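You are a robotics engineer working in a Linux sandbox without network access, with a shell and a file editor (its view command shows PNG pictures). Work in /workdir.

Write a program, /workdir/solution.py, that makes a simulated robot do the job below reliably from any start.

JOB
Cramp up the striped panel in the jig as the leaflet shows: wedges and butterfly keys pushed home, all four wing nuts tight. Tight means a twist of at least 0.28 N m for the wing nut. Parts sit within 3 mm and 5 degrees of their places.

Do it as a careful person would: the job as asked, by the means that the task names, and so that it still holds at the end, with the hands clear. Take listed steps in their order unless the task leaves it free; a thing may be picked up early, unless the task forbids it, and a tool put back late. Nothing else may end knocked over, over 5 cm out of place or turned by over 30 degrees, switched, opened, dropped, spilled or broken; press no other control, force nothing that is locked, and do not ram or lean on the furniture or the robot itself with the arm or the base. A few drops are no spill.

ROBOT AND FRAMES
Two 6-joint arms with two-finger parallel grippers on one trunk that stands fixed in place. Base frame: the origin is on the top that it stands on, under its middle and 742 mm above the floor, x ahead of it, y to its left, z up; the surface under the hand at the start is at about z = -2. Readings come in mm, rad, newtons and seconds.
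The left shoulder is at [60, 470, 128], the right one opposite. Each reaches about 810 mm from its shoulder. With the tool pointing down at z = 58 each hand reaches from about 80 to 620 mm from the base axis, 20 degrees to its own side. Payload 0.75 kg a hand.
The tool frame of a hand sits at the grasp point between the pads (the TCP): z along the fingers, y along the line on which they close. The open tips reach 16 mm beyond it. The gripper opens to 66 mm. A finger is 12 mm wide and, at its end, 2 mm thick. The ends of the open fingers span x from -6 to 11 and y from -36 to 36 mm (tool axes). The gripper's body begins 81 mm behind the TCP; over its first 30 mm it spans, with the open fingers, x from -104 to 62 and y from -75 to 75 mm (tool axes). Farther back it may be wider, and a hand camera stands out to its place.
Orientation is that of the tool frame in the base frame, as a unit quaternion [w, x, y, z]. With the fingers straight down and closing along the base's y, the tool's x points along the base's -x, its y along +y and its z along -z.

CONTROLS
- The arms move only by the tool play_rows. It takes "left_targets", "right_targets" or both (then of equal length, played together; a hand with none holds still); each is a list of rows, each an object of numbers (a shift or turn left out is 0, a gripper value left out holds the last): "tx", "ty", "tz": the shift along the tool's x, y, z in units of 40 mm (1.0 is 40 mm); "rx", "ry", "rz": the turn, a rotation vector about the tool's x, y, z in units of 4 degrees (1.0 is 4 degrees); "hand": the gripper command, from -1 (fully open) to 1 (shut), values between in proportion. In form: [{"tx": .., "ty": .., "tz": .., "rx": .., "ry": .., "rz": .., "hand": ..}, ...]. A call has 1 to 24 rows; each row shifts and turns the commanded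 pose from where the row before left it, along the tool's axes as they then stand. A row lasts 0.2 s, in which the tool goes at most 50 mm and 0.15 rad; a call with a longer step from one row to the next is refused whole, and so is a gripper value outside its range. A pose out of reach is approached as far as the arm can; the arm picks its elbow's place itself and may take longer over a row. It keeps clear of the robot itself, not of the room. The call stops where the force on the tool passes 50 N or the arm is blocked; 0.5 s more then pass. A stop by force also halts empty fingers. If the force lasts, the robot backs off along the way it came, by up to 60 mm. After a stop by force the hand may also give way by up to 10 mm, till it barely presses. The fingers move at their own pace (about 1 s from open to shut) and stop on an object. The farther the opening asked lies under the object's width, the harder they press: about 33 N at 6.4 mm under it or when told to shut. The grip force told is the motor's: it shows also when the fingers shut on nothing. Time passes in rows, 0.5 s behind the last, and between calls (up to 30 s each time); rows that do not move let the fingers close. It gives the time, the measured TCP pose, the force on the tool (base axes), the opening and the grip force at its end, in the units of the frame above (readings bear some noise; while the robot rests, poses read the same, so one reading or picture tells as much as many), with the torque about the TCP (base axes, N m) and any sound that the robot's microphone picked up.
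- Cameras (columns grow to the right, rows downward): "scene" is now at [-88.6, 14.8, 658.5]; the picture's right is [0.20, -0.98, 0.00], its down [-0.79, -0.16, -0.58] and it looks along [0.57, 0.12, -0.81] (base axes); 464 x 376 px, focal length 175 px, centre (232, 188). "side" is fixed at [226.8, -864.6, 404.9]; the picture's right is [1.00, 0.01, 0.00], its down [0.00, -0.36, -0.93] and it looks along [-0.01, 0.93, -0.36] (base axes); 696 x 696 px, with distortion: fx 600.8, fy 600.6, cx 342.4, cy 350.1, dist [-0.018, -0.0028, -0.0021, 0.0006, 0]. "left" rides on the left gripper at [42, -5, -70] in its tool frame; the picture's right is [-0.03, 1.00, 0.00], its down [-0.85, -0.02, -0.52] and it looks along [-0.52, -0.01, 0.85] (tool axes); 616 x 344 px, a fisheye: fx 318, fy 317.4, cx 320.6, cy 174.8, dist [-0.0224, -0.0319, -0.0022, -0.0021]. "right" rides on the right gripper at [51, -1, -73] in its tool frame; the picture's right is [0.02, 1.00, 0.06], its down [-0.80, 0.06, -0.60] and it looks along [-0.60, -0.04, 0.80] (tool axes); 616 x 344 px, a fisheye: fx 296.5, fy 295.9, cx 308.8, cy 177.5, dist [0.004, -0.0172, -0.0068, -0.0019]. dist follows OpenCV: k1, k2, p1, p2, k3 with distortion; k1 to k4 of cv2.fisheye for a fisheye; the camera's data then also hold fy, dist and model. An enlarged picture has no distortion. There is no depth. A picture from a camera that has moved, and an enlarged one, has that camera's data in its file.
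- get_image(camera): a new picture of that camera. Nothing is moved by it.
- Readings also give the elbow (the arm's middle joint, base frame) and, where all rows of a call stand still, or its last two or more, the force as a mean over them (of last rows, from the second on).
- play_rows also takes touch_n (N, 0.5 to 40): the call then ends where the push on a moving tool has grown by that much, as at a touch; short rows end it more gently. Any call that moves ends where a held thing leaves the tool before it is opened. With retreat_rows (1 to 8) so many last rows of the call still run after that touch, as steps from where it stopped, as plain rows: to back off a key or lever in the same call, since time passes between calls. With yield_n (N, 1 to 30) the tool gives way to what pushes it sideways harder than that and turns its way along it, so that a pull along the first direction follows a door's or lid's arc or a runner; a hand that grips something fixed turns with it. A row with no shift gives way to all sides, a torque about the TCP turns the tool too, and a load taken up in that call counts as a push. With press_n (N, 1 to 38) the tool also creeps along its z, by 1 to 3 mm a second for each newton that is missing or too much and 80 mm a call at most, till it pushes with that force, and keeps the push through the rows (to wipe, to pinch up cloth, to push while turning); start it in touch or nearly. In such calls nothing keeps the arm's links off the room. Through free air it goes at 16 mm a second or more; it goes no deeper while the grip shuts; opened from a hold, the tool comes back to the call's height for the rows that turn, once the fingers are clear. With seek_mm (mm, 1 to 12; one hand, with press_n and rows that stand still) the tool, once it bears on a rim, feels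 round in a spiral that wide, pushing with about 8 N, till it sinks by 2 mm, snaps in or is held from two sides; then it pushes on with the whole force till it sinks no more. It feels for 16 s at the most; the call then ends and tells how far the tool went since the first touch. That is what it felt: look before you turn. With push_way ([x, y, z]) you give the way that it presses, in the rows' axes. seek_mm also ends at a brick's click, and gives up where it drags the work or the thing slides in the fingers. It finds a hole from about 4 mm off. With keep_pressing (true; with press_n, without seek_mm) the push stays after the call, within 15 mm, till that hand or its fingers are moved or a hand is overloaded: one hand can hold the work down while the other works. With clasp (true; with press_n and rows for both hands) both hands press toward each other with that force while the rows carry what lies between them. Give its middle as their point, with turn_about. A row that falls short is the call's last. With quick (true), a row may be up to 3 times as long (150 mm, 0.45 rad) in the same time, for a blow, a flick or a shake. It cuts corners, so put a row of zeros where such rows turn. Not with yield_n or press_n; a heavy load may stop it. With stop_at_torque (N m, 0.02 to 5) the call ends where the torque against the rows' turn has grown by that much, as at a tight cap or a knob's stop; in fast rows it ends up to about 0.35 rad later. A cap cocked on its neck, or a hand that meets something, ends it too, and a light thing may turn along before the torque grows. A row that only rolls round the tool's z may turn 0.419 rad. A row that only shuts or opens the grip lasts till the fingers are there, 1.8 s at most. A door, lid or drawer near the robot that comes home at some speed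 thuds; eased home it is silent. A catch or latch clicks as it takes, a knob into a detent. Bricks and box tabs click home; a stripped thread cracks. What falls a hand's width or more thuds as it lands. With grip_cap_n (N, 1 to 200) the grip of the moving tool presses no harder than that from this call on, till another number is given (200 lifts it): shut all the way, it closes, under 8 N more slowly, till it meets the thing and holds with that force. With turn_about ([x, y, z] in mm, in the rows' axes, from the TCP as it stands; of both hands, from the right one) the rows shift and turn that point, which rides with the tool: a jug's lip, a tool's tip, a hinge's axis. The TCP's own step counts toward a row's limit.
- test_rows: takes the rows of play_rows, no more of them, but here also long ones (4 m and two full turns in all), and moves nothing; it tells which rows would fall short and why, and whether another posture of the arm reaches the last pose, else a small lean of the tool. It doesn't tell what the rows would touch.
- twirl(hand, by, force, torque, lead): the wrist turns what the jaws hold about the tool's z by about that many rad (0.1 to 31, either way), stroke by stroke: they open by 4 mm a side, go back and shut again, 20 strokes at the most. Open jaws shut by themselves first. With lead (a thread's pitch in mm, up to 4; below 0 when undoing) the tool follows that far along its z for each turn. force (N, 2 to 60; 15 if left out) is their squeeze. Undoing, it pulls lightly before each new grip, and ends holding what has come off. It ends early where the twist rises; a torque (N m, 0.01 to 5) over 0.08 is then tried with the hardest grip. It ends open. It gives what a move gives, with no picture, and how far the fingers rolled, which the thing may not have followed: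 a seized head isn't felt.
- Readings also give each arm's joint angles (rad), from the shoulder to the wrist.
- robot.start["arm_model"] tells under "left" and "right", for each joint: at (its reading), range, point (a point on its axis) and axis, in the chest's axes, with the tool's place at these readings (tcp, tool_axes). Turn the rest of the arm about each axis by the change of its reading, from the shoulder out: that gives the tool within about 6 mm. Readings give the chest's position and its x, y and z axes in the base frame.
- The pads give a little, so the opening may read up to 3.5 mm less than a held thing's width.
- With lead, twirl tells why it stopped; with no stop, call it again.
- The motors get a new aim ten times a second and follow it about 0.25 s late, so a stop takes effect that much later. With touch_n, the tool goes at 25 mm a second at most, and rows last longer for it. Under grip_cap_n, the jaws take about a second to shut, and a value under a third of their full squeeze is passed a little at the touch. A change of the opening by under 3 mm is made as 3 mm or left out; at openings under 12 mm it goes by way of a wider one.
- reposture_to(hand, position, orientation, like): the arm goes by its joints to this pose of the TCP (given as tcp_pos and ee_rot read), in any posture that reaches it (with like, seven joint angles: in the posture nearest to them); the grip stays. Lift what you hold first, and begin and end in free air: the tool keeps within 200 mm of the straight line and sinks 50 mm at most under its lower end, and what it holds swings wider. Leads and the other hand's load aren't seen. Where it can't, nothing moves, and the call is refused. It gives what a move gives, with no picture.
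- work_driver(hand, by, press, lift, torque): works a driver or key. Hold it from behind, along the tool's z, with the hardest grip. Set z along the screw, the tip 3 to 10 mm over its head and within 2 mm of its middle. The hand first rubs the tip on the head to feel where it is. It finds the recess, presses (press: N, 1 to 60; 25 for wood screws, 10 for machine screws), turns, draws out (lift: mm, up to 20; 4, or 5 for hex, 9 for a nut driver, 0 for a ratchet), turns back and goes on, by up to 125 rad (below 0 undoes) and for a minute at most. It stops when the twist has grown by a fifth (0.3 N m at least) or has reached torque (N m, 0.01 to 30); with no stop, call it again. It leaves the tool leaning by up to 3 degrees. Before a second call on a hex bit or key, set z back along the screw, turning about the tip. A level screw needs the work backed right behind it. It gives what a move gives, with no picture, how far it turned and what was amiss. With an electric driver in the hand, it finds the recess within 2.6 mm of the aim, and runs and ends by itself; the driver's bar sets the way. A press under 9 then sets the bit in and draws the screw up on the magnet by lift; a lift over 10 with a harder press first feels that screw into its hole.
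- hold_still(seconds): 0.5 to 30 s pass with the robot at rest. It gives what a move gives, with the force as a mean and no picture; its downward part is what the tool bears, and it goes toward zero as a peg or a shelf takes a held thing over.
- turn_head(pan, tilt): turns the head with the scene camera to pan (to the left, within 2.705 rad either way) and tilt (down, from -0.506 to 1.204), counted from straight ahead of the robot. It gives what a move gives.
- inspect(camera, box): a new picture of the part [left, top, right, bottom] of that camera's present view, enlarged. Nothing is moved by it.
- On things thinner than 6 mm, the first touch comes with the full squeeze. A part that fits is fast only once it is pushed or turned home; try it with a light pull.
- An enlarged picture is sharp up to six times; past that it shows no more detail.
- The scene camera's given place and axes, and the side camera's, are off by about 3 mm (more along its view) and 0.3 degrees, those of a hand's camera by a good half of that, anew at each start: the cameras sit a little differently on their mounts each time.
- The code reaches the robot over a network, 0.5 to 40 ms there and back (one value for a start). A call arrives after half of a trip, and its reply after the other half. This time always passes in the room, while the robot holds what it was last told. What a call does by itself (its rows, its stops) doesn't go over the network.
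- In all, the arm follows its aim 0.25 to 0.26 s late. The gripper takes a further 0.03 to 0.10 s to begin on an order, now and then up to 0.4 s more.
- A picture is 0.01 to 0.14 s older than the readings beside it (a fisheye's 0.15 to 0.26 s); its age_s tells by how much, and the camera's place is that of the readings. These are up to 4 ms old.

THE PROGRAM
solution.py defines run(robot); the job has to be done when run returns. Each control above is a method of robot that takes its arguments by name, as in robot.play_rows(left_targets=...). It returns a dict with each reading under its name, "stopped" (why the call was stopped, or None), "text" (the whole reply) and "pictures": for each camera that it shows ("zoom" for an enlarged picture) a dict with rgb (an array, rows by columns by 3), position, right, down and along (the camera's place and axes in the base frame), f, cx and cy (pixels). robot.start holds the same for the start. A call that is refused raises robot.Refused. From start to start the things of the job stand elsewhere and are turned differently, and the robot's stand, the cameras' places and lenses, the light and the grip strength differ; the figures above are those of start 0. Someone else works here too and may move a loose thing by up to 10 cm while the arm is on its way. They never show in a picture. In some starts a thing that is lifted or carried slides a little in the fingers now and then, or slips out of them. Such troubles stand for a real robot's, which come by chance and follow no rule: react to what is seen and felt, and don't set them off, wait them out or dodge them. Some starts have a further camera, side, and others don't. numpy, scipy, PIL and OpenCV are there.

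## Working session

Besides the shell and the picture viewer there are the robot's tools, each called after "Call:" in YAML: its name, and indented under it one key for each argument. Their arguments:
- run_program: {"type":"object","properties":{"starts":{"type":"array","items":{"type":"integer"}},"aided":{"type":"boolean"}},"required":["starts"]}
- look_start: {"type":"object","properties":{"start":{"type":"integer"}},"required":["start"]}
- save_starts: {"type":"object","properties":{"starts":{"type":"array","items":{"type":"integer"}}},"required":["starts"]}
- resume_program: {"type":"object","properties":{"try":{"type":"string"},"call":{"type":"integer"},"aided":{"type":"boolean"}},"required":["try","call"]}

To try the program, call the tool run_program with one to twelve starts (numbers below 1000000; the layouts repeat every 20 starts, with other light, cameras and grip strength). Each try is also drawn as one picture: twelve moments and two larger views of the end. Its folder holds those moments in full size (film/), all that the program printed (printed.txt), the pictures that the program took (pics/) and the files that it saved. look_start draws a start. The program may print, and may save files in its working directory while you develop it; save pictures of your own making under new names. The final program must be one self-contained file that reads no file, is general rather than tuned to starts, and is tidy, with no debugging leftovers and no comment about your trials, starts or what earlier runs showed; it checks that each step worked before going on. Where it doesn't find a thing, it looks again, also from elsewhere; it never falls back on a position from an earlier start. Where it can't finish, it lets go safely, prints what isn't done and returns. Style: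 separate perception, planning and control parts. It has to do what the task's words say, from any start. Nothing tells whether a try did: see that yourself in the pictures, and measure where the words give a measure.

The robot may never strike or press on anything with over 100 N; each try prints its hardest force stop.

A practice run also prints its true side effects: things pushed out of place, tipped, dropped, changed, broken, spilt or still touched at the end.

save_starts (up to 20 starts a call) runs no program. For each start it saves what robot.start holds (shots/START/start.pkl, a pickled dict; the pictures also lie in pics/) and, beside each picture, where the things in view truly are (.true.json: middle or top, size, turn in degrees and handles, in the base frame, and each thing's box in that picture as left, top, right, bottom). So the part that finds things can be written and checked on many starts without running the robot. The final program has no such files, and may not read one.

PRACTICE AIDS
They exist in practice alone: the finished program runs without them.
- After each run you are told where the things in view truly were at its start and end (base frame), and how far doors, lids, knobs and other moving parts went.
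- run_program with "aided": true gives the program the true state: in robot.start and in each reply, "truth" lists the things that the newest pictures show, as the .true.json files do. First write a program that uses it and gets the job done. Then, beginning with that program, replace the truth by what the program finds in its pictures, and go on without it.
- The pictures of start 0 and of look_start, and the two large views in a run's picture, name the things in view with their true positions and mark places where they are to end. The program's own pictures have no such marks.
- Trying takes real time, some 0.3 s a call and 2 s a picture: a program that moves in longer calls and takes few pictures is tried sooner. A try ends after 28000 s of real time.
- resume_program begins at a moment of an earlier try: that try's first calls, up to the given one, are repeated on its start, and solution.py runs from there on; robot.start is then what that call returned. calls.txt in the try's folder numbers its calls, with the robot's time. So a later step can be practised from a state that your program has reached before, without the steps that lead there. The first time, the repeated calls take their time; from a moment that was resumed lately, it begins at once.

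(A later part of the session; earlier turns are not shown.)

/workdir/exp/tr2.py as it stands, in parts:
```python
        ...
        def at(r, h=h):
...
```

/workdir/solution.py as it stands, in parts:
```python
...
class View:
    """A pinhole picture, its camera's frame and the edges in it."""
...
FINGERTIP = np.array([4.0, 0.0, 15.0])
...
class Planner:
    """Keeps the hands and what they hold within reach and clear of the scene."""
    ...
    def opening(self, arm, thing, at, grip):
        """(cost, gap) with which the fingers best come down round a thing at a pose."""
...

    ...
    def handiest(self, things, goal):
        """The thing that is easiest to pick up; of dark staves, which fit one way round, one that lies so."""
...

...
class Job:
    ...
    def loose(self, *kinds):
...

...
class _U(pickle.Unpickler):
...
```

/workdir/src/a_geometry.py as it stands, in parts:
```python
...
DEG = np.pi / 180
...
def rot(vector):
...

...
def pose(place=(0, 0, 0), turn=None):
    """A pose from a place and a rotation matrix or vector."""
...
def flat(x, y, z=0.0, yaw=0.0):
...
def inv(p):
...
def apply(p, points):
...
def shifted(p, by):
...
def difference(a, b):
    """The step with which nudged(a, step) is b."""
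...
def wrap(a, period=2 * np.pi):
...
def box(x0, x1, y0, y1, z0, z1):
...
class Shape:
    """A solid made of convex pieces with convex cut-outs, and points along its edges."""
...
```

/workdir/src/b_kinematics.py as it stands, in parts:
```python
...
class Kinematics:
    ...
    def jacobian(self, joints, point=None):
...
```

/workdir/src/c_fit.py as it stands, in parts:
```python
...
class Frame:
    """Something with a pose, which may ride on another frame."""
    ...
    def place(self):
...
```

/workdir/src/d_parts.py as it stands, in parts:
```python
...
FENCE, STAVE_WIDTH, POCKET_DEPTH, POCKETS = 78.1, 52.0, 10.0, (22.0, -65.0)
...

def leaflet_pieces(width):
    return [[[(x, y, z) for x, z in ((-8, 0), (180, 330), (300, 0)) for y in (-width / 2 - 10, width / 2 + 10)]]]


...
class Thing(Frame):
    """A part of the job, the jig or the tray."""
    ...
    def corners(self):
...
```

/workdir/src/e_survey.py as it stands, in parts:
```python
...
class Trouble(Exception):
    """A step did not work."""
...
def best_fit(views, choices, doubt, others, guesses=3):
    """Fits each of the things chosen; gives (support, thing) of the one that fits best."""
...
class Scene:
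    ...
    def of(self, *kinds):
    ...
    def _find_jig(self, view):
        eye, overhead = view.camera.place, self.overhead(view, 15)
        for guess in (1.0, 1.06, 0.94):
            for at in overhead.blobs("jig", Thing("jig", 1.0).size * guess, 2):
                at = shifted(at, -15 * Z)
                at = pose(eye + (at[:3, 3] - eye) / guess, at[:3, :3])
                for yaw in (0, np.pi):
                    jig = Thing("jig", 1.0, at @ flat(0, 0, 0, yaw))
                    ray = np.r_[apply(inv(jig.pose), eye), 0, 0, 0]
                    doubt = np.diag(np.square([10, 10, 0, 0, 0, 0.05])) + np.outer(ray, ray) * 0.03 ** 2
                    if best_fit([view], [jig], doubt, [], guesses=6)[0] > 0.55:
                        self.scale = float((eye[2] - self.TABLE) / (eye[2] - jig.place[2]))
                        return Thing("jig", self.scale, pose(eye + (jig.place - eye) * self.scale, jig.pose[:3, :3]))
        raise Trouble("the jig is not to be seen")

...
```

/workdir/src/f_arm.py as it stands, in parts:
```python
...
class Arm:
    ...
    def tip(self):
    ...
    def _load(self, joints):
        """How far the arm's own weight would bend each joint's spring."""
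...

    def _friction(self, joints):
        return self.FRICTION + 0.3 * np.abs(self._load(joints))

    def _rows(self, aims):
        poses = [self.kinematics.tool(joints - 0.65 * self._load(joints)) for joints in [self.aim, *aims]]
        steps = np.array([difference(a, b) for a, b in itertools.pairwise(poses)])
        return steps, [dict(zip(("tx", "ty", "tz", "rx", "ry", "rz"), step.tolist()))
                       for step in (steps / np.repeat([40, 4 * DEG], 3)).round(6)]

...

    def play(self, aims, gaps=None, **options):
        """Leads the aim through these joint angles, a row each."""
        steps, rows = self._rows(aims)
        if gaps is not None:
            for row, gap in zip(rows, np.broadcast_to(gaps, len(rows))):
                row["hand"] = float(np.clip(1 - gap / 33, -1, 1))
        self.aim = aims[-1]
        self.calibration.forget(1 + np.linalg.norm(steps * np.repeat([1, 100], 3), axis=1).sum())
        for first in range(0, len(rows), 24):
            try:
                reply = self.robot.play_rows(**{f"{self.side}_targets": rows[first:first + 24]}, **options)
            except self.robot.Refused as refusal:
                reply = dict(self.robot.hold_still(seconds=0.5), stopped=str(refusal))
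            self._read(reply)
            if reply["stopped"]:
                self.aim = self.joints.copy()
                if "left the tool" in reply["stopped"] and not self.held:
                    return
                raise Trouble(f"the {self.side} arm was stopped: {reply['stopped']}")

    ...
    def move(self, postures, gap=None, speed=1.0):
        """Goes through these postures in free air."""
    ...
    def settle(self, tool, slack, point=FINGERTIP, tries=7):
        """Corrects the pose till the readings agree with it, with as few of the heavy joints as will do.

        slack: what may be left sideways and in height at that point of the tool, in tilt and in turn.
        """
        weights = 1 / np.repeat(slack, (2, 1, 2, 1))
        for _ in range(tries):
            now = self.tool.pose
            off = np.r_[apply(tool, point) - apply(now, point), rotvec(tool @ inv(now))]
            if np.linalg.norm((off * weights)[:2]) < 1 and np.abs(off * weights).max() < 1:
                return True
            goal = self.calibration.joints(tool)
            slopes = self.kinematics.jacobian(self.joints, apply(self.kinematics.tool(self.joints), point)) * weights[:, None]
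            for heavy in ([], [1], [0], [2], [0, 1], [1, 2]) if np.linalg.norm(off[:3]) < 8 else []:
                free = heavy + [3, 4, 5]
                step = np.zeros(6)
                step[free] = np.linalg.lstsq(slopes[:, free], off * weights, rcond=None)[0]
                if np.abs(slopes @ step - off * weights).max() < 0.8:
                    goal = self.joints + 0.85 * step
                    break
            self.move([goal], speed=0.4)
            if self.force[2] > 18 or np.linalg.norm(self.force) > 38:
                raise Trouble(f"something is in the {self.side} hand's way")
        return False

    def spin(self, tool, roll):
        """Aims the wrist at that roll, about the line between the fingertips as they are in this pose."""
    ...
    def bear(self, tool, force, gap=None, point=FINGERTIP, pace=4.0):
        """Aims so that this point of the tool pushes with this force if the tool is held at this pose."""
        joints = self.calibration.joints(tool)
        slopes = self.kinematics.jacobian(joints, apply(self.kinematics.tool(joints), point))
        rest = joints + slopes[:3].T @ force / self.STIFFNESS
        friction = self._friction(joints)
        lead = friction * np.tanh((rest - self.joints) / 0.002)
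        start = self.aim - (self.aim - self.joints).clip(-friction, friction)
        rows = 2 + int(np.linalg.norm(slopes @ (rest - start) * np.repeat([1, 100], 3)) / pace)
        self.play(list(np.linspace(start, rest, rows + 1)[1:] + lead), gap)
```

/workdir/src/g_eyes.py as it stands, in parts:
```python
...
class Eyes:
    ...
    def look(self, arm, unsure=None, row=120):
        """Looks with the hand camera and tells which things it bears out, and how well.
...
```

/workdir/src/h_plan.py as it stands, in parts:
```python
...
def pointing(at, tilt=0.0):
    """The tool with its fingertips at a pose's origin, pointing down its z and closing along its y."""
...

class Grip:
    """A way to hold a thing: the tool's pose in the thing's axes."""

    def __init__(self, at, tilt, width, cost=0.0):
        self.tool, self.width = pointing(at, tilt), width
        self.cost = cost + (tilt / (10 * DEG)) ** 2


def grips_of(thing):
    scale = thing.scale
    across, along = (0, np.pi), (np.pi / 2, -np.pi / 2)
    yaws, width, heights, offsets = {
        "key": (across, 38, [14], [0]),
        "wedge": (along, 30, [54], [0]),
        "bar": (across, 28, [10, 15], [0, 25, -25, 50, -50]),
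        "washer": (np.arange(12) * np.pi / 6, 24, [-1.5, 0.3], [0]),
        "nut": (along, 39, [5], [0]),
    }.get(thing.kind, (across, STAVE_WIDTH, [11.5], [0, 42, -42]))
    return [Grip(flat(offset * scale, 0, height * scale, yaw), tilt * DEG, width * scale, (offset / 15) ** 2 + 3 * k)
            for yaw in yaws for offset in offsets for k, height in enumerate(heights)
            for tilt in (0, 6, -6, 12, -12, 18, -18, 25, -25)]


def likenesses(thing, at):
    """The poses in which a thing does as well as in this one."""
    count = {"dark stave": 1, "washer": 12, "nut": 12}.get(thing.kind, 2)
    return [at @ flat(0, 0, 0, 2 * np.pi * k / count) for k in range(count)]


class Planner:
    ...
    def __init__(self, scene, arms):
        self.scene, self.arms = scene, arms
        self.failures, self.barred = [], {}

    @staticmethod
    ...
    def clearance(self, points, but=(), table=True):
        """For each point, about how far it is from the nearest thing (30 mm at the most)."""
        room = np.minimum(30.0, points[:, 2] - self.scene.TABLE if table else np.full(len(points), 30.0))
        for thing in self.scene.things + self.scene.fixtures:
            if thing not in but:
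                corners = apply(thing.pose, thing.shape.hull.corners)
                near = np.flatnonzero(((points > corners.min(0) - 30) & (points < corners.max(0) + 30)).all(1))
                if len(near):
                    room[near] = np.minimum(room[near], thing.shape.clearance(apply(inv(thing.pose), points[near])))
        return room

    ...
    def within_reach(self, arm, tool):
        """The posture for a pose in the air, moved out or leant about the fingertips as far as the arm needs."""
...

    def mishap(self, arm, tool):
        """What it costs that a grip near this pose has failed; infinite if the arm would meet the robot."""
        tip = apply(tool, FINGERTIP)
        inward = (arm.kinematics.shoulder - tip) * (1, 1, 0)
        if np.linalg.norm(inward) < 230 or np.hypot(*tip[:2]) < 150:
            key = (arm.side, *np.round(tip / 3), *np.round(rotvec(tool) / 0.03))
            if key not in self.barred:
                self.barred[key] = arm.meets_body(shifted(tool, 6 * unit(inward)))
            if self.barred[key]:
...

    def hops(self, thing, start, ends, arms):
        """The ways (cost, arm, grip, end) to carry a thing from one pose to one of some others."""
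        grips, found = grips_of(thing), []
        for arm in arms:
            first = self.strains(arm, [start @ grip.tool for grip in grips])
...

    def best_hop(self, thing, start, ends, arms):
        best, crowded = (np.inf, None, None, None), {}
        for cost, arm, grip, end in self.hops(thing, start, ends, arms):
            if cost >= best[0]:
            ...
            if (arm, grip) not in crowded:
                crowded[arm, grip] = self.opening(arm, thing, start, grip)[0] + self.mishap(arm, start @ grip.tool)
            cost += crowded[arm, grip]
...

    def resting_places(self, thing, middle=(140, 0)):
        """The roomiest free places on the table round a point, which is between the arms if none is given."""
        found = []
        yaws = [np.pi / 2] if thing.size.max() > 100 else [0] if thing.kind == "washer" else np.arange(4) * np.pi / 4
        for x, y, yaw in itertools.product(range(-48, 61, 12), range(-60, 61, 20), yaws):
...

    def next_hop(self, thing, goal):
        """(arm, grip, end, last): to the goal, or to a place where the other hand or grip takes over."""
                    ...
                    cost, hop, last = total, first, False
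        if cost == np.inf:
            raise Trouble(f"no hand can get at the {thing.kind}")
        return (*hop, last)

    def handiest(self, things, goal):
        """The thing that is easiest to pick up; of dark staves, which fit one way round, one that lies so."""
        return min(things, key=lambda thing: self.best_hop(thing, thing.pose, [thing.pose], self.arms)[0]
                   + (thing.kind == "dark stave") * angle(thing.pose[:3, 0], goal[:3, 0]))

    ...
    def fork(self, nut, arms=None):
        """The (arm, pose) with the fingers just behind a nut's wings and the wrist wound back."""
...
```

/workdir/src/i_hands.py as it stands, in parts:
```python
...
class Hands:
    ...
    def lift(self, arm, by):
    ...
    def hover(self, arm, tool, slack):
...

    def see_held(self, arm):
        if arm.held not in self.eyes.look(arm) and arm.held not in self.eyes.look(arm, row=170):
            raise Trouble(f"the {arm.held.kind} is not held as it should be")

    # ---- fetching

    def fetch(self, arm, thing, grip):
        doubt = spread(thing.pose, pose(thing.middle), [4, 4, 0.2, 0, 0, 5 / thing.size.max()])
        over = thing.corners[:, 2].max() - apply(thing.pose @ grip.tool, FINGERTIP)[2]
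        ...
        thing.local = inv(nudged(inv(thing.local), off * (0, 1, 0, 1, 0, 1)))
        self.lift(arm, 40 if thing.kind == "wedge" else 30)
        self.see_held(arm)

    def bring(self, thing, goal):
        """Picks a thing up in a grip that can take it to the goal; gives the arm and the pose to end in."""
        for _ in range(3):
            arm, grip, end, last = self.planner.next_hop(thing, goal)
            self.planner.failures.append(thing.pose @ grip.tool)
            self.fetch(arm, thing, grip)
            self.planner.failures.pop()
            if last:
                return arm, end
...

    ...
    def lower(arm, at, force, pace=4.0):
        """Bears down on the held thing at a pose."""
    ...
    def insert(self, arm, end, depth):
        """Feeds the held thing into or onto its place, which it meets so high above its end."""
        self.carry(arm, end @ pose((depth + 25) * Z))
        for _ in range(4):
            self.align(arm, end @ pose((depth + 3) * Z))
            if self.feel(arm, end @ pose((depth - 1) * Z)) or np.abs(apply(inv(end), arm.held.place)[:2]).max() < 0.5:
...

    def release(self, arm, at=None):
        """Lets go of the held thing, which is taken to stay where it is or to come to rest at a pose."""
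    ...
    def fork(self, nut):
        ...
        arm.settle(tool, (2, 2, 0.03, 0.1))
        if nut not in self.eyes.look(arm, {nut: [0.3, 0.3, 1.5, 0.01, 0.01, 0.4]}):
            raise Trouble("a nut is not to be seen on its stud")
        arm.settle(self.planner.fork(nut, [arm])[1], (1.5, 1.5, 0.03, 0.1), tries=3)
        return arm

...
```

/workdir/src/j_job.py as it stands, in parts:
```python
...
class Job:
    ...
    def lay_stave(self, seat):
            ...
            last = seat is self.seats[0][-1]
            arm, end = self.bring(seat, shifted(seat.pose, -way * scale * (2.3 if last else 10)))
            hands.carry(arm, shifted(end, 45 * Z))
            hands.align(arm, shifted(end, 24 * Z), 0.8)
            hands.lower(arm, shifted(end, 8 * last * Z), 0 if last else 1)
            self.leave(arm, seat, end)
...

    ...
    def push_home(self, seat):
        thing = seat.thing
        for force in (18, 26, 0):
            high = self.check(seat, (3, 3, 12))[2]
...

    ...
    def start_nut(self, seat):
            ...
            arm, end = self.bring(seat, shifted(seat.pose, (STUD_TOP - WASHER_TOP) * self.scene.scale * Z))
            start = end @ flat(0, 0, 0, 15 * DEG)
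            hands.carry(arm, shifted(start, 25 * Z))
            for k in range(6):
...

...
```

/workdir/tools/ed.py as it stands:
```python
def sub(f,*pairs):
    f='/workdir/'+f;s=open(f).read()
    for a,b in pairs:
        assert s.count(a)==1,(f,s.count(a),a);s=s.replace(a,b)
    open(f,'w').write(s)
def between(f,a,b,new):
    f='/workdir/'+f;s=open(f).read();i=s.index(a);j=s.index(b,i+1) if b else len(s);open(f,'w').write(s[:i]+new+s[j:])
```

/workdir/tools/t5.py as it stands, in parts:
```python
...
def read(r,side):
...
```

```bash
cd /workdir && cat > /tmp/e.py <<'E'
import sys; sys.path.insert(0,'/workdir/tools')
from ed import *
between('src/f_arm.py','''    def _rows(self, aims):''','''        if gaps is not None''','''    def play(self, aims, gaps=None, **options):
        """Leads the aim through these joint angles, a row each."""
        poses = [self.kinematics.tool(joints - 0.65 * self._load(joints)) for joints in [self.aim, *aims]]
        steps = np.array([difference(a, b) for a, b in itertools.pairwise(poses)])
        rows = [dict(zip(("tx", "ty", "tz", "rx", "ry", "rz"), step.tolist()))
                for step in (steps / np.repeat([40, 4 * DEG], 3)).round(6)]
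''')
sub('src/f_arm.py',('''        joints = self.calibration.joints(tool)
        slopes = self.kinematics.jacobian(joints, apply(self.kinematics.tool(joints), point))''','''        joints = self._near(tool)
        slopes = self.kinematics.jacobian(joints, apply(self.kinematics.tool(joints), point))'''),
("            goal = self.calibration.joints(tool)\n","            goal = self._near(tool)\n"),
('''    def _friction(self, joints):''','''    def _near(self, tool):
        """The joint angles for a pose close by; the wrist doesn't go the long way round for it."""
        joints = self.calibration.joints(tool)
        return np.clip(self.joints + wrap(joints - self.joints), self.kinematics.low + 0.02, self.kinematics.high - 0.02)

    def _friction(self, joints):'''))
between('src/e_survey.py','''                for yaw in (0, np.pi):
                    jig =''','''        raise Trouble("the jig is not''','''                choices = []
                for yaw in (0, np.pi):
                    jig = Thing("jig", 1.0, at @ flat(0, 0, 0, yaw))
                    ray = np.r_[apply(inv(jig.pose), eye), 0, 0, 0]
                    doubt = np.diag(np.square([10, 10, 0, 0, 0, 0.05])) + np.outer(ray, ray) * 0.03 ** 2
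                    choices.append(best_fit([view], [jig], doubt, [], guesses=6))
                support, jig = max(choices, key=lambda choice: choice[0])
                if support > 0.55:
                    self.scale = float((eye[2] - self.TABLE) / (eye[2] - jig.place[2]))
                    return Thing("jig", self.scale, pose(eye + (jig.place - eye) * self.scale, jig.pose[:3, :3]))
''')
sub('src/d_parts.py',('''def leaflet_pieces''','''def guard_pieces(shoulders):
    """The room round its arms' feet that the robot keeps its hands out of."""
    return [[box(x - 109, x + 109, y - 109, y + 109, -10, 90)] for x, y, _ in shoulders]


def leaflet_pieces'''))
between('src/h_plan.py','''    def mishap(self''','''    def hops(self''','''    def mishap(self, tool):
        """What it costs that grips near this pose have failed."""
        return sum(8 * np.exp(-np.sum((difference(tool, failure) / np.repeat([30, 0.3], 3)) ** 2)) for failure in self.failures)

''')
between('src/h_plan.py','''class Grip:''','''def likenesses''','''class Grip:
    """A way to hold a thing: the tool's pose in the thing's axes."""

    def __init__(self, at, tilt, width, cost=0.0):
        self.tool, self.width = pointing(at, tilt), width
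        self.cost = cost + (tilt / (10 * DEG)) ** 2
        self.lifts = abs(at[0, 3]) < 70


def grips_of(thing, by_the_ends=False):
    across, along = (0, np.pi), (np.pi / 2, -np.pi / 2)
    pinches = {  # turns, width, height of the fingertips, cost
        "key": [(across, 38, 13, 0)],
        "wedge": [(along, 30, 54, 0)],
        "bar": [(across, 28, 9, 0), (across, 28, 15, 3)],
        "washer": [(np.arange(12) * np.pi / 6, 24, height, cost) for height, cost in ((-1.5, 0), (0.3, 3))],
        "nut": [(along, 39, 5, 0), (across, 16, 3, 12)],
    }.get(thing.kind, [(across, STAVE_WIDTH, 7, 0), (across, STAVE_WIDTH, 11.5, 4)])
    length = thing.size[0] / thing.scale
    offsets = [0] if length < 100 else [length / 2 - 14, 14 - length / 2] if by_the_ends else [0, 42, -42]
    return [Grip(flat(offset * thing.scale, 0, height * thing.scale, yaw), tilt * DEG, width * thing.scale, cost + 8 * bool(offset))
            for yaws, width, height, cost in pinches for yaw in yaws for offset in offsets
            for tilt in (0, 6, -6, 12, -12, 18, -18, 25, -25)]


''')
sub('src/h_plan.py',
("        self.failures, self.barred = [], {}\n","        self.guard = Frame(shape=Shape(guard_pieces([arm.kinematics.shoulder for arm in arms]), spacing=500))\n        self.failures = []\n"),
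("for thing in self.scene.things + self.scene.fixtures:","for thing in [*self.scene.things, *self.scene.fixtures, self.guard]:"),
("self.mishap(arm, start @ grip.tool)","self.mishap(start @ grip.tool)"),
('''    def hops(self, thing, start, ends, arms):''','''    def hops(self, grips, start, ends):'''),
('''        grips, found = grips_of(thing), []
        for arm in arms:''','''        found = []
        for arm in self.arms:'''),
('''    def best_hop(self, thing, start, ends, arms):''','''    def best_hop(self, thing, start, ends, grips=None):'''),
("in self.hops(thing, start, ends, arms):","in self.hops(grips or grips_of(thing), start, ends):"),
("self.best_hop(thing, thing.pose, [thing.pose], self.arms)","self.best_hop(thing, thing.pose, [thing.pose])"))
between('src/h_plan.py','''    def next_hop(self''','''        if cost == np.inf:
            raise Trouble(f"no hand can get at''','''    def places_nearby(self, thing):
        """Free places that a long thing can be dragged to."""
        places = [shifted(thing.pose, far * rot(way * np.pi / 4 * Z)[0]) for far in (22, 45) for way in range(8)]
        return [at for at in places if self.clearance(apply(at, thing.shape.points[::8]), [thing], table=False).min() > 1]

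    def next_hop(self, thing, goal):
        """(arm, grip, end, last): to the goal, or to a place where the other hand or grip takes over."""
        cost, *hop = self.best_hop(thing, thing.pose, likenesses(thing, goal))
        last = True
        stops = [(likenesses(thing, place), None) for place in self.resting_places(thing)] if cost > 6 else []
        if cost > 15 and thing.size.max() > 100:
            stops += [([place], grips_of(thing, by_the_ends=True)) for place in self.places_nearby(thing)]
        for places, grips in stops:
            to_there, *first = self.best_hop(thing, thing.pose, places, grips)
            if to_there + 5 < cost:
                onward = self.best_hop(thing, places[0], likenesses(thing, goal))[0]
                if grips:
                    onward = min(onward, 20 + self.best_hop(thing, places[0], places)[0])
                if 5 + to_there + onward < cost:
                    cost, hop, last = 5 + to_there + onward, first, False
''')
sub('src/i_hands.py',
('''    def fetch(self, arm, thing, grip):
''','''    def grasp(self, arm, thing, grip):
        self.planner.failures.append(thing.pose @ grip.tool)
'''),
('''        self.lift(arm, 40 if thing.kind == "wedge" else 30)
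        self.see_held(arm)
''','''        self.planner.failures.pop()
'''),
('''            self.planner.failures.append(thing.pose @ grip.tool)
            self.fetch(arm, thing, grip)
            self.planner.failures.pop()
            if last:''','''            self.grasp(arm, thing, grip)
            if not grip.lifts:
                arm.move([self.planner.within_reach(arm, shifted(end, Z) @ inv(thing.local))], speed=0.2)
                self.release(arm, end)
                continue
            self.lift(arm, 40 if thing.kind == "wedge" else 30)
            self.see_held(arm)
            if last:'''),
("        for _ in range(3):\n            arm, grip, end, last","        for _ in range(4):\n            arm, grip, end, last"),
('''        if nut not in self.eyes.look(arm, {nut: [0.3, 0.3, 1.5, 0.01, 0.01, 0.4]}):
            raise Trouble("a nut is not to be seen on its stud")
''','''        self.see_nut(arm, nut)
'''),
('''            self.eyes.look(arm)
            self.hover(arm, shifted(tool, 20 * Z), (2, 3, 0.03, 0.1))''','''            self.see_nut(arm, nut)
            tool = self.planner.fork(nut, [arm])[1]
            arm.move([self.planner.within_reach(arm, shifted(tool, 20 * Z))])'''),
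('''        arm.settle(self.planner.fork(nut, [arm])[1], (1.5, 1.5, 0.03, 0.1), tries=3)
''','''        tool = self.planner.fork(nut, [arm])[1]
        if abs(arm.calibration.joints(tool)[5] - arm.joints[5]) > 1:
            arm.spin(tool, arm.calibration.joints(tool)[5])
        arm.settle(tool, (1.5, 1.5, 0.03, 0.1), tries=3)
'''),
('''    # ---- fetching
''','''    def see_nut(self, arm, nut):
        """Finds how a nut stands on its stud."""
        before = nut.pose
        for yaw in (0, -25, 25, -55, 55, 90):
            nut.pose = before @ flat(0, 0, 0, yaw * DEG)
            if self.eyes.look(arm, {nut: [0.3, 0.3, 1.5, 0.01, 0.01, 0.25]}).get(nut, 0) > 0.55:
                return
        nut.pose = before
        raise Trouble("a nut is not to be seen on its stud")

    # ---- fetching
'''))
sub('src/j_job.py',
("(18, 26, 0)","(18, 26, 34, 0)"),
("            start = end @ flat(0, 0, 0, 15 * DEG)\n","            start = end @ flat(0, 0, 0, max(0.0, arm.calibration.joints(end @ inv(arm.held.local))[5] - 2))\n"),
('''(2.3 if last else 10)''','''(2.3 if last else 12)'''),
('''            hands.lower(arm, shifted(end, 8 * last * Z), 0 if last else 1)''','''            depth = arm.held.corners[:, 2].max() - arm.tip[2]
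            hands.lower(arm, shifted(end, (depth - 1) * last * Z), 0 if last else 1)'''))
E
python /tmp/e.py && python tools/mk.py && cat tools/t12.py; grep -h " nut " runs/033_start1*/log.txt | grep look | grep -v "jig 0.00" | sed -E 's/.* nut ([0-9.]+)\/.*/\1/' | sort -n | awk '{a[NR]=$1} END{for(i=1;i<=14;i++)printf "%s ",a[i]; print a[int(NR/20)],a[int(NR/2)],NR}'
```

```text
import pickle,json,time
from shapes_dev import *
from d_parts import *
np.set_printoptions(precision=2,suppress=True,linewidth=200)
def pano(st):
    LOG,PICS,am=pickle.load(open(f'runs/008_start{st}/log.pkl','rb'))
    W=PICS[0]['pic']['rgb']
    def t(q):
        b=q['box'];return (q['pic']['rgb']*(W[b[1]:b[3],b[0]:b[2]].mean((0,1))/q['pic']['rgb'].mean((0,1)))).clip(0,255).astype(np.uint8)
    im=np.vstack([np.hstack([t(PICS[1+4*j+i]) for i in range(4)]) for j in range(3)])
    p=dict(PICS[1]['pic']);p['rgb']=im;return View(p,Frame(campose(p)))
if __name__=='__main__':
    ims=[]
    for st in (0,3,9):
        v=pano(st);g=np.stack([*np.meshgrid(np.arange(760,-60,-2.),np.arange(720,-720,-2.),indexing='ij'),np.full((410,720),15.)],-1)
        c=sample(v.soft,v.project(g));ims.append((c[...,::-1]*1.8).clip(0,255).astype(np.uint8))
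        l=np.log(c+4);w=l[...,0]-l[...,2];w-=np.median(w[60:350,80:640]);b=l[...,2]-np.median(l[60:350,80:640,2])
        ims.append((np.stack([0*w,-b*255,w*255],-1)).clip(0,255).astype(np.uint8))
    sheet(ims,2,'view/a.png')
    print(pickle.load(open('shots/0/start.pkl','rb'))['arm_model']['right']['range'])
0.12 0.15 0.29 0.29 0.30 0.31 0.39 0.43 0.45 0.48 0.64 0.65 0.67 0.68 0.71 0.81 487
```

```bash
cd /workdir && cat > /tmp/e.py <<'E'
import sys; sys.path.insert(0,'/workdir/tools')
from ed import *
between('src/i_hands.py','''        before = nut.pose
        for yaw in (0, -25''','''    # ---- fetching''','''        before, fits = nut.pose, []
        for yaw in (0, -25, 25, -55, 55, 90):
            nut.pose = before @ flat(0, 0, 0, yaw * DEG)
            fits.append((self.eyes.look(arm, {nut: [0.3, 0.3, 1.5, 0.01, 0.01, 0.25]}).get(nut, 0), nut.pose))
            if fits[-1][0] > 0.6:
                return
        support, nut.pose = max(fits, key=lambda fit: fit[0])
        if not support:
            raise Trouble("a nut is not to be seen on its stud")

''')
E
python /tmp/e.py && python tools/mk.py && cat > tools/st.py <<'E'
"""offline: from st import *; J=load('033_start100',1)"""
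import sys,glob,os,io,zlib,base64,pickle
os.makedirs('/tmp/off',exist_ok=True); os.chdir('/tmp/off'); sys.path.insert(0,'/workdir')
import solution as S
from solution import *
class _B:
    n=0;t=0
S.BOT=_B()
def load(run,k):
    f=glob.glob(f'/workdir/runs/{run}/state_{k:02d}_*')[0]
    J,_,_=S._U(io.BytesIO(zlib.decompress(base64.b64decode(open(f).read())))).load(); S.JOB=J
    J.planner=J.hands.planner=Planner(J.scene,J.hands.arms); return J
def view(run,n):
    d=[d for d in pickle.load(open(f'/workdir/runs/{run}/data.pkl','rb')) if d[0]=='view' and d[1]==n][0][2]
    im=np.ascontiguousarray(cv2.imread(f'/workdir/runs/{run}/v/{n:04d}.jpg')[...,::-1])
    return View(dict(rgb=im,f=d['f'],cx=d['centre'][0]+.5,cy=d['centre'][1]+.5),Frame(d['cam']))
def panos(run): return [d[1] for d in pickle.load(open(f'/workdir/runs/{run}/data.pkl','rb')) if d[0]=='view' and d[2]['tool'] is None]
E
cat > /tmp/t.py <<'E'
import sys; sys.path.insert(0,'/workdir/tools')
from st import *
for run,k,g,i in (('033_start100',1,0,1),('033_start108',1,0,1),('033_start107',25,5,3),('033_start110',0,0,0),('033_start110',2,0,2),('033_start104',16,3,0),('033_start104',17,3,1)):
    J=load(run,k); seat=J.seats[g][i]; P=J.planner; t=P.handiest(J.loose(seat.kind),seat.pose)
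    goal=shifted(seat.pose,-J.scene.jig.pose[:3,0]*(12 if i<2 else 2.3)*(g==0)+7.5*Z*(g==5))
    for _ in range(4):
        t0=time.time(); arm,grip,end,last=P.next_hop(t,goal)
        print(run,t.kind,t.place.round(),arm.side,apply(grip.tool,FINGERTIP).round(),round(grip.cost,1),round(grip.width),np.round(P.opening(arm,t,t.pose,grip),1),end[:3,3].round(),last,round(time.time()-t0,1))
        t.pose=end
        if last:break
E
python /tmp/t.py
```

```text
033_start100 light stave [195. 459.  -2.] left [-125.    0.    8.] 9.4 52 [ 0.  64.5] [240. 459.  -2.] False 1.9
033_start100 light stave [240. 459.  -2.] left [0. 0. 7.] 0.0 52 [ 0.8 64.5] [326.  97.  32.] True 0.0
033_start108 light stave [185. 450.  -2.] left [-132.    0.    8.] 8.4 55 [ 0. 66.] [230. 450.  -2.] False 1.1
033_start108 light stave [230. 450.  -2.] left [-132.    0.    7.] 8.0 55 [ 0.7 66. ] [261. 482.  -2.] False 2.3
033_start108 light stave [261. 482.  -2.] left [0. 0. 7.] 0.0 55 [ 0. 66.] [285.  74.  34.] True 0.0
033_start107 nut [ 213. -483.    8.] right [0. 0. 4.] 13.4 17 [ 0.4 29.7] [ 188. -168.   92.] True 0.5
033_start110 dark stave [ 91. 216.  -2.] left [0. 0. 7.] 0.4 50 [ 0.  62.6] [140.  20.  -2.] False 0.3
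033_start110 dark stave [140.  20.  -2.] right [0. 0. 7.] 0.4 50 [ 0.  62.6] [ 349. -103.   30.] True 0.0
033_start110 dark stave [394. 254.  -2.] left [0. 0. 8.] 3.2 50 [ 0.  62.6] [ 259. -100.   30.] True 0.3
033_start104 bar [ 347. -372.   -2.] right [ 0.  0. 10.] 1.4 29 [ 0. 42.] [335.  37.  54.] True 0.0
033_start104 bar [ 347. -293.   -2.] right [0. 0. 9.] 0.0 29 [ 0. 42.] [ 341. -195.   54.] True 0.0
```

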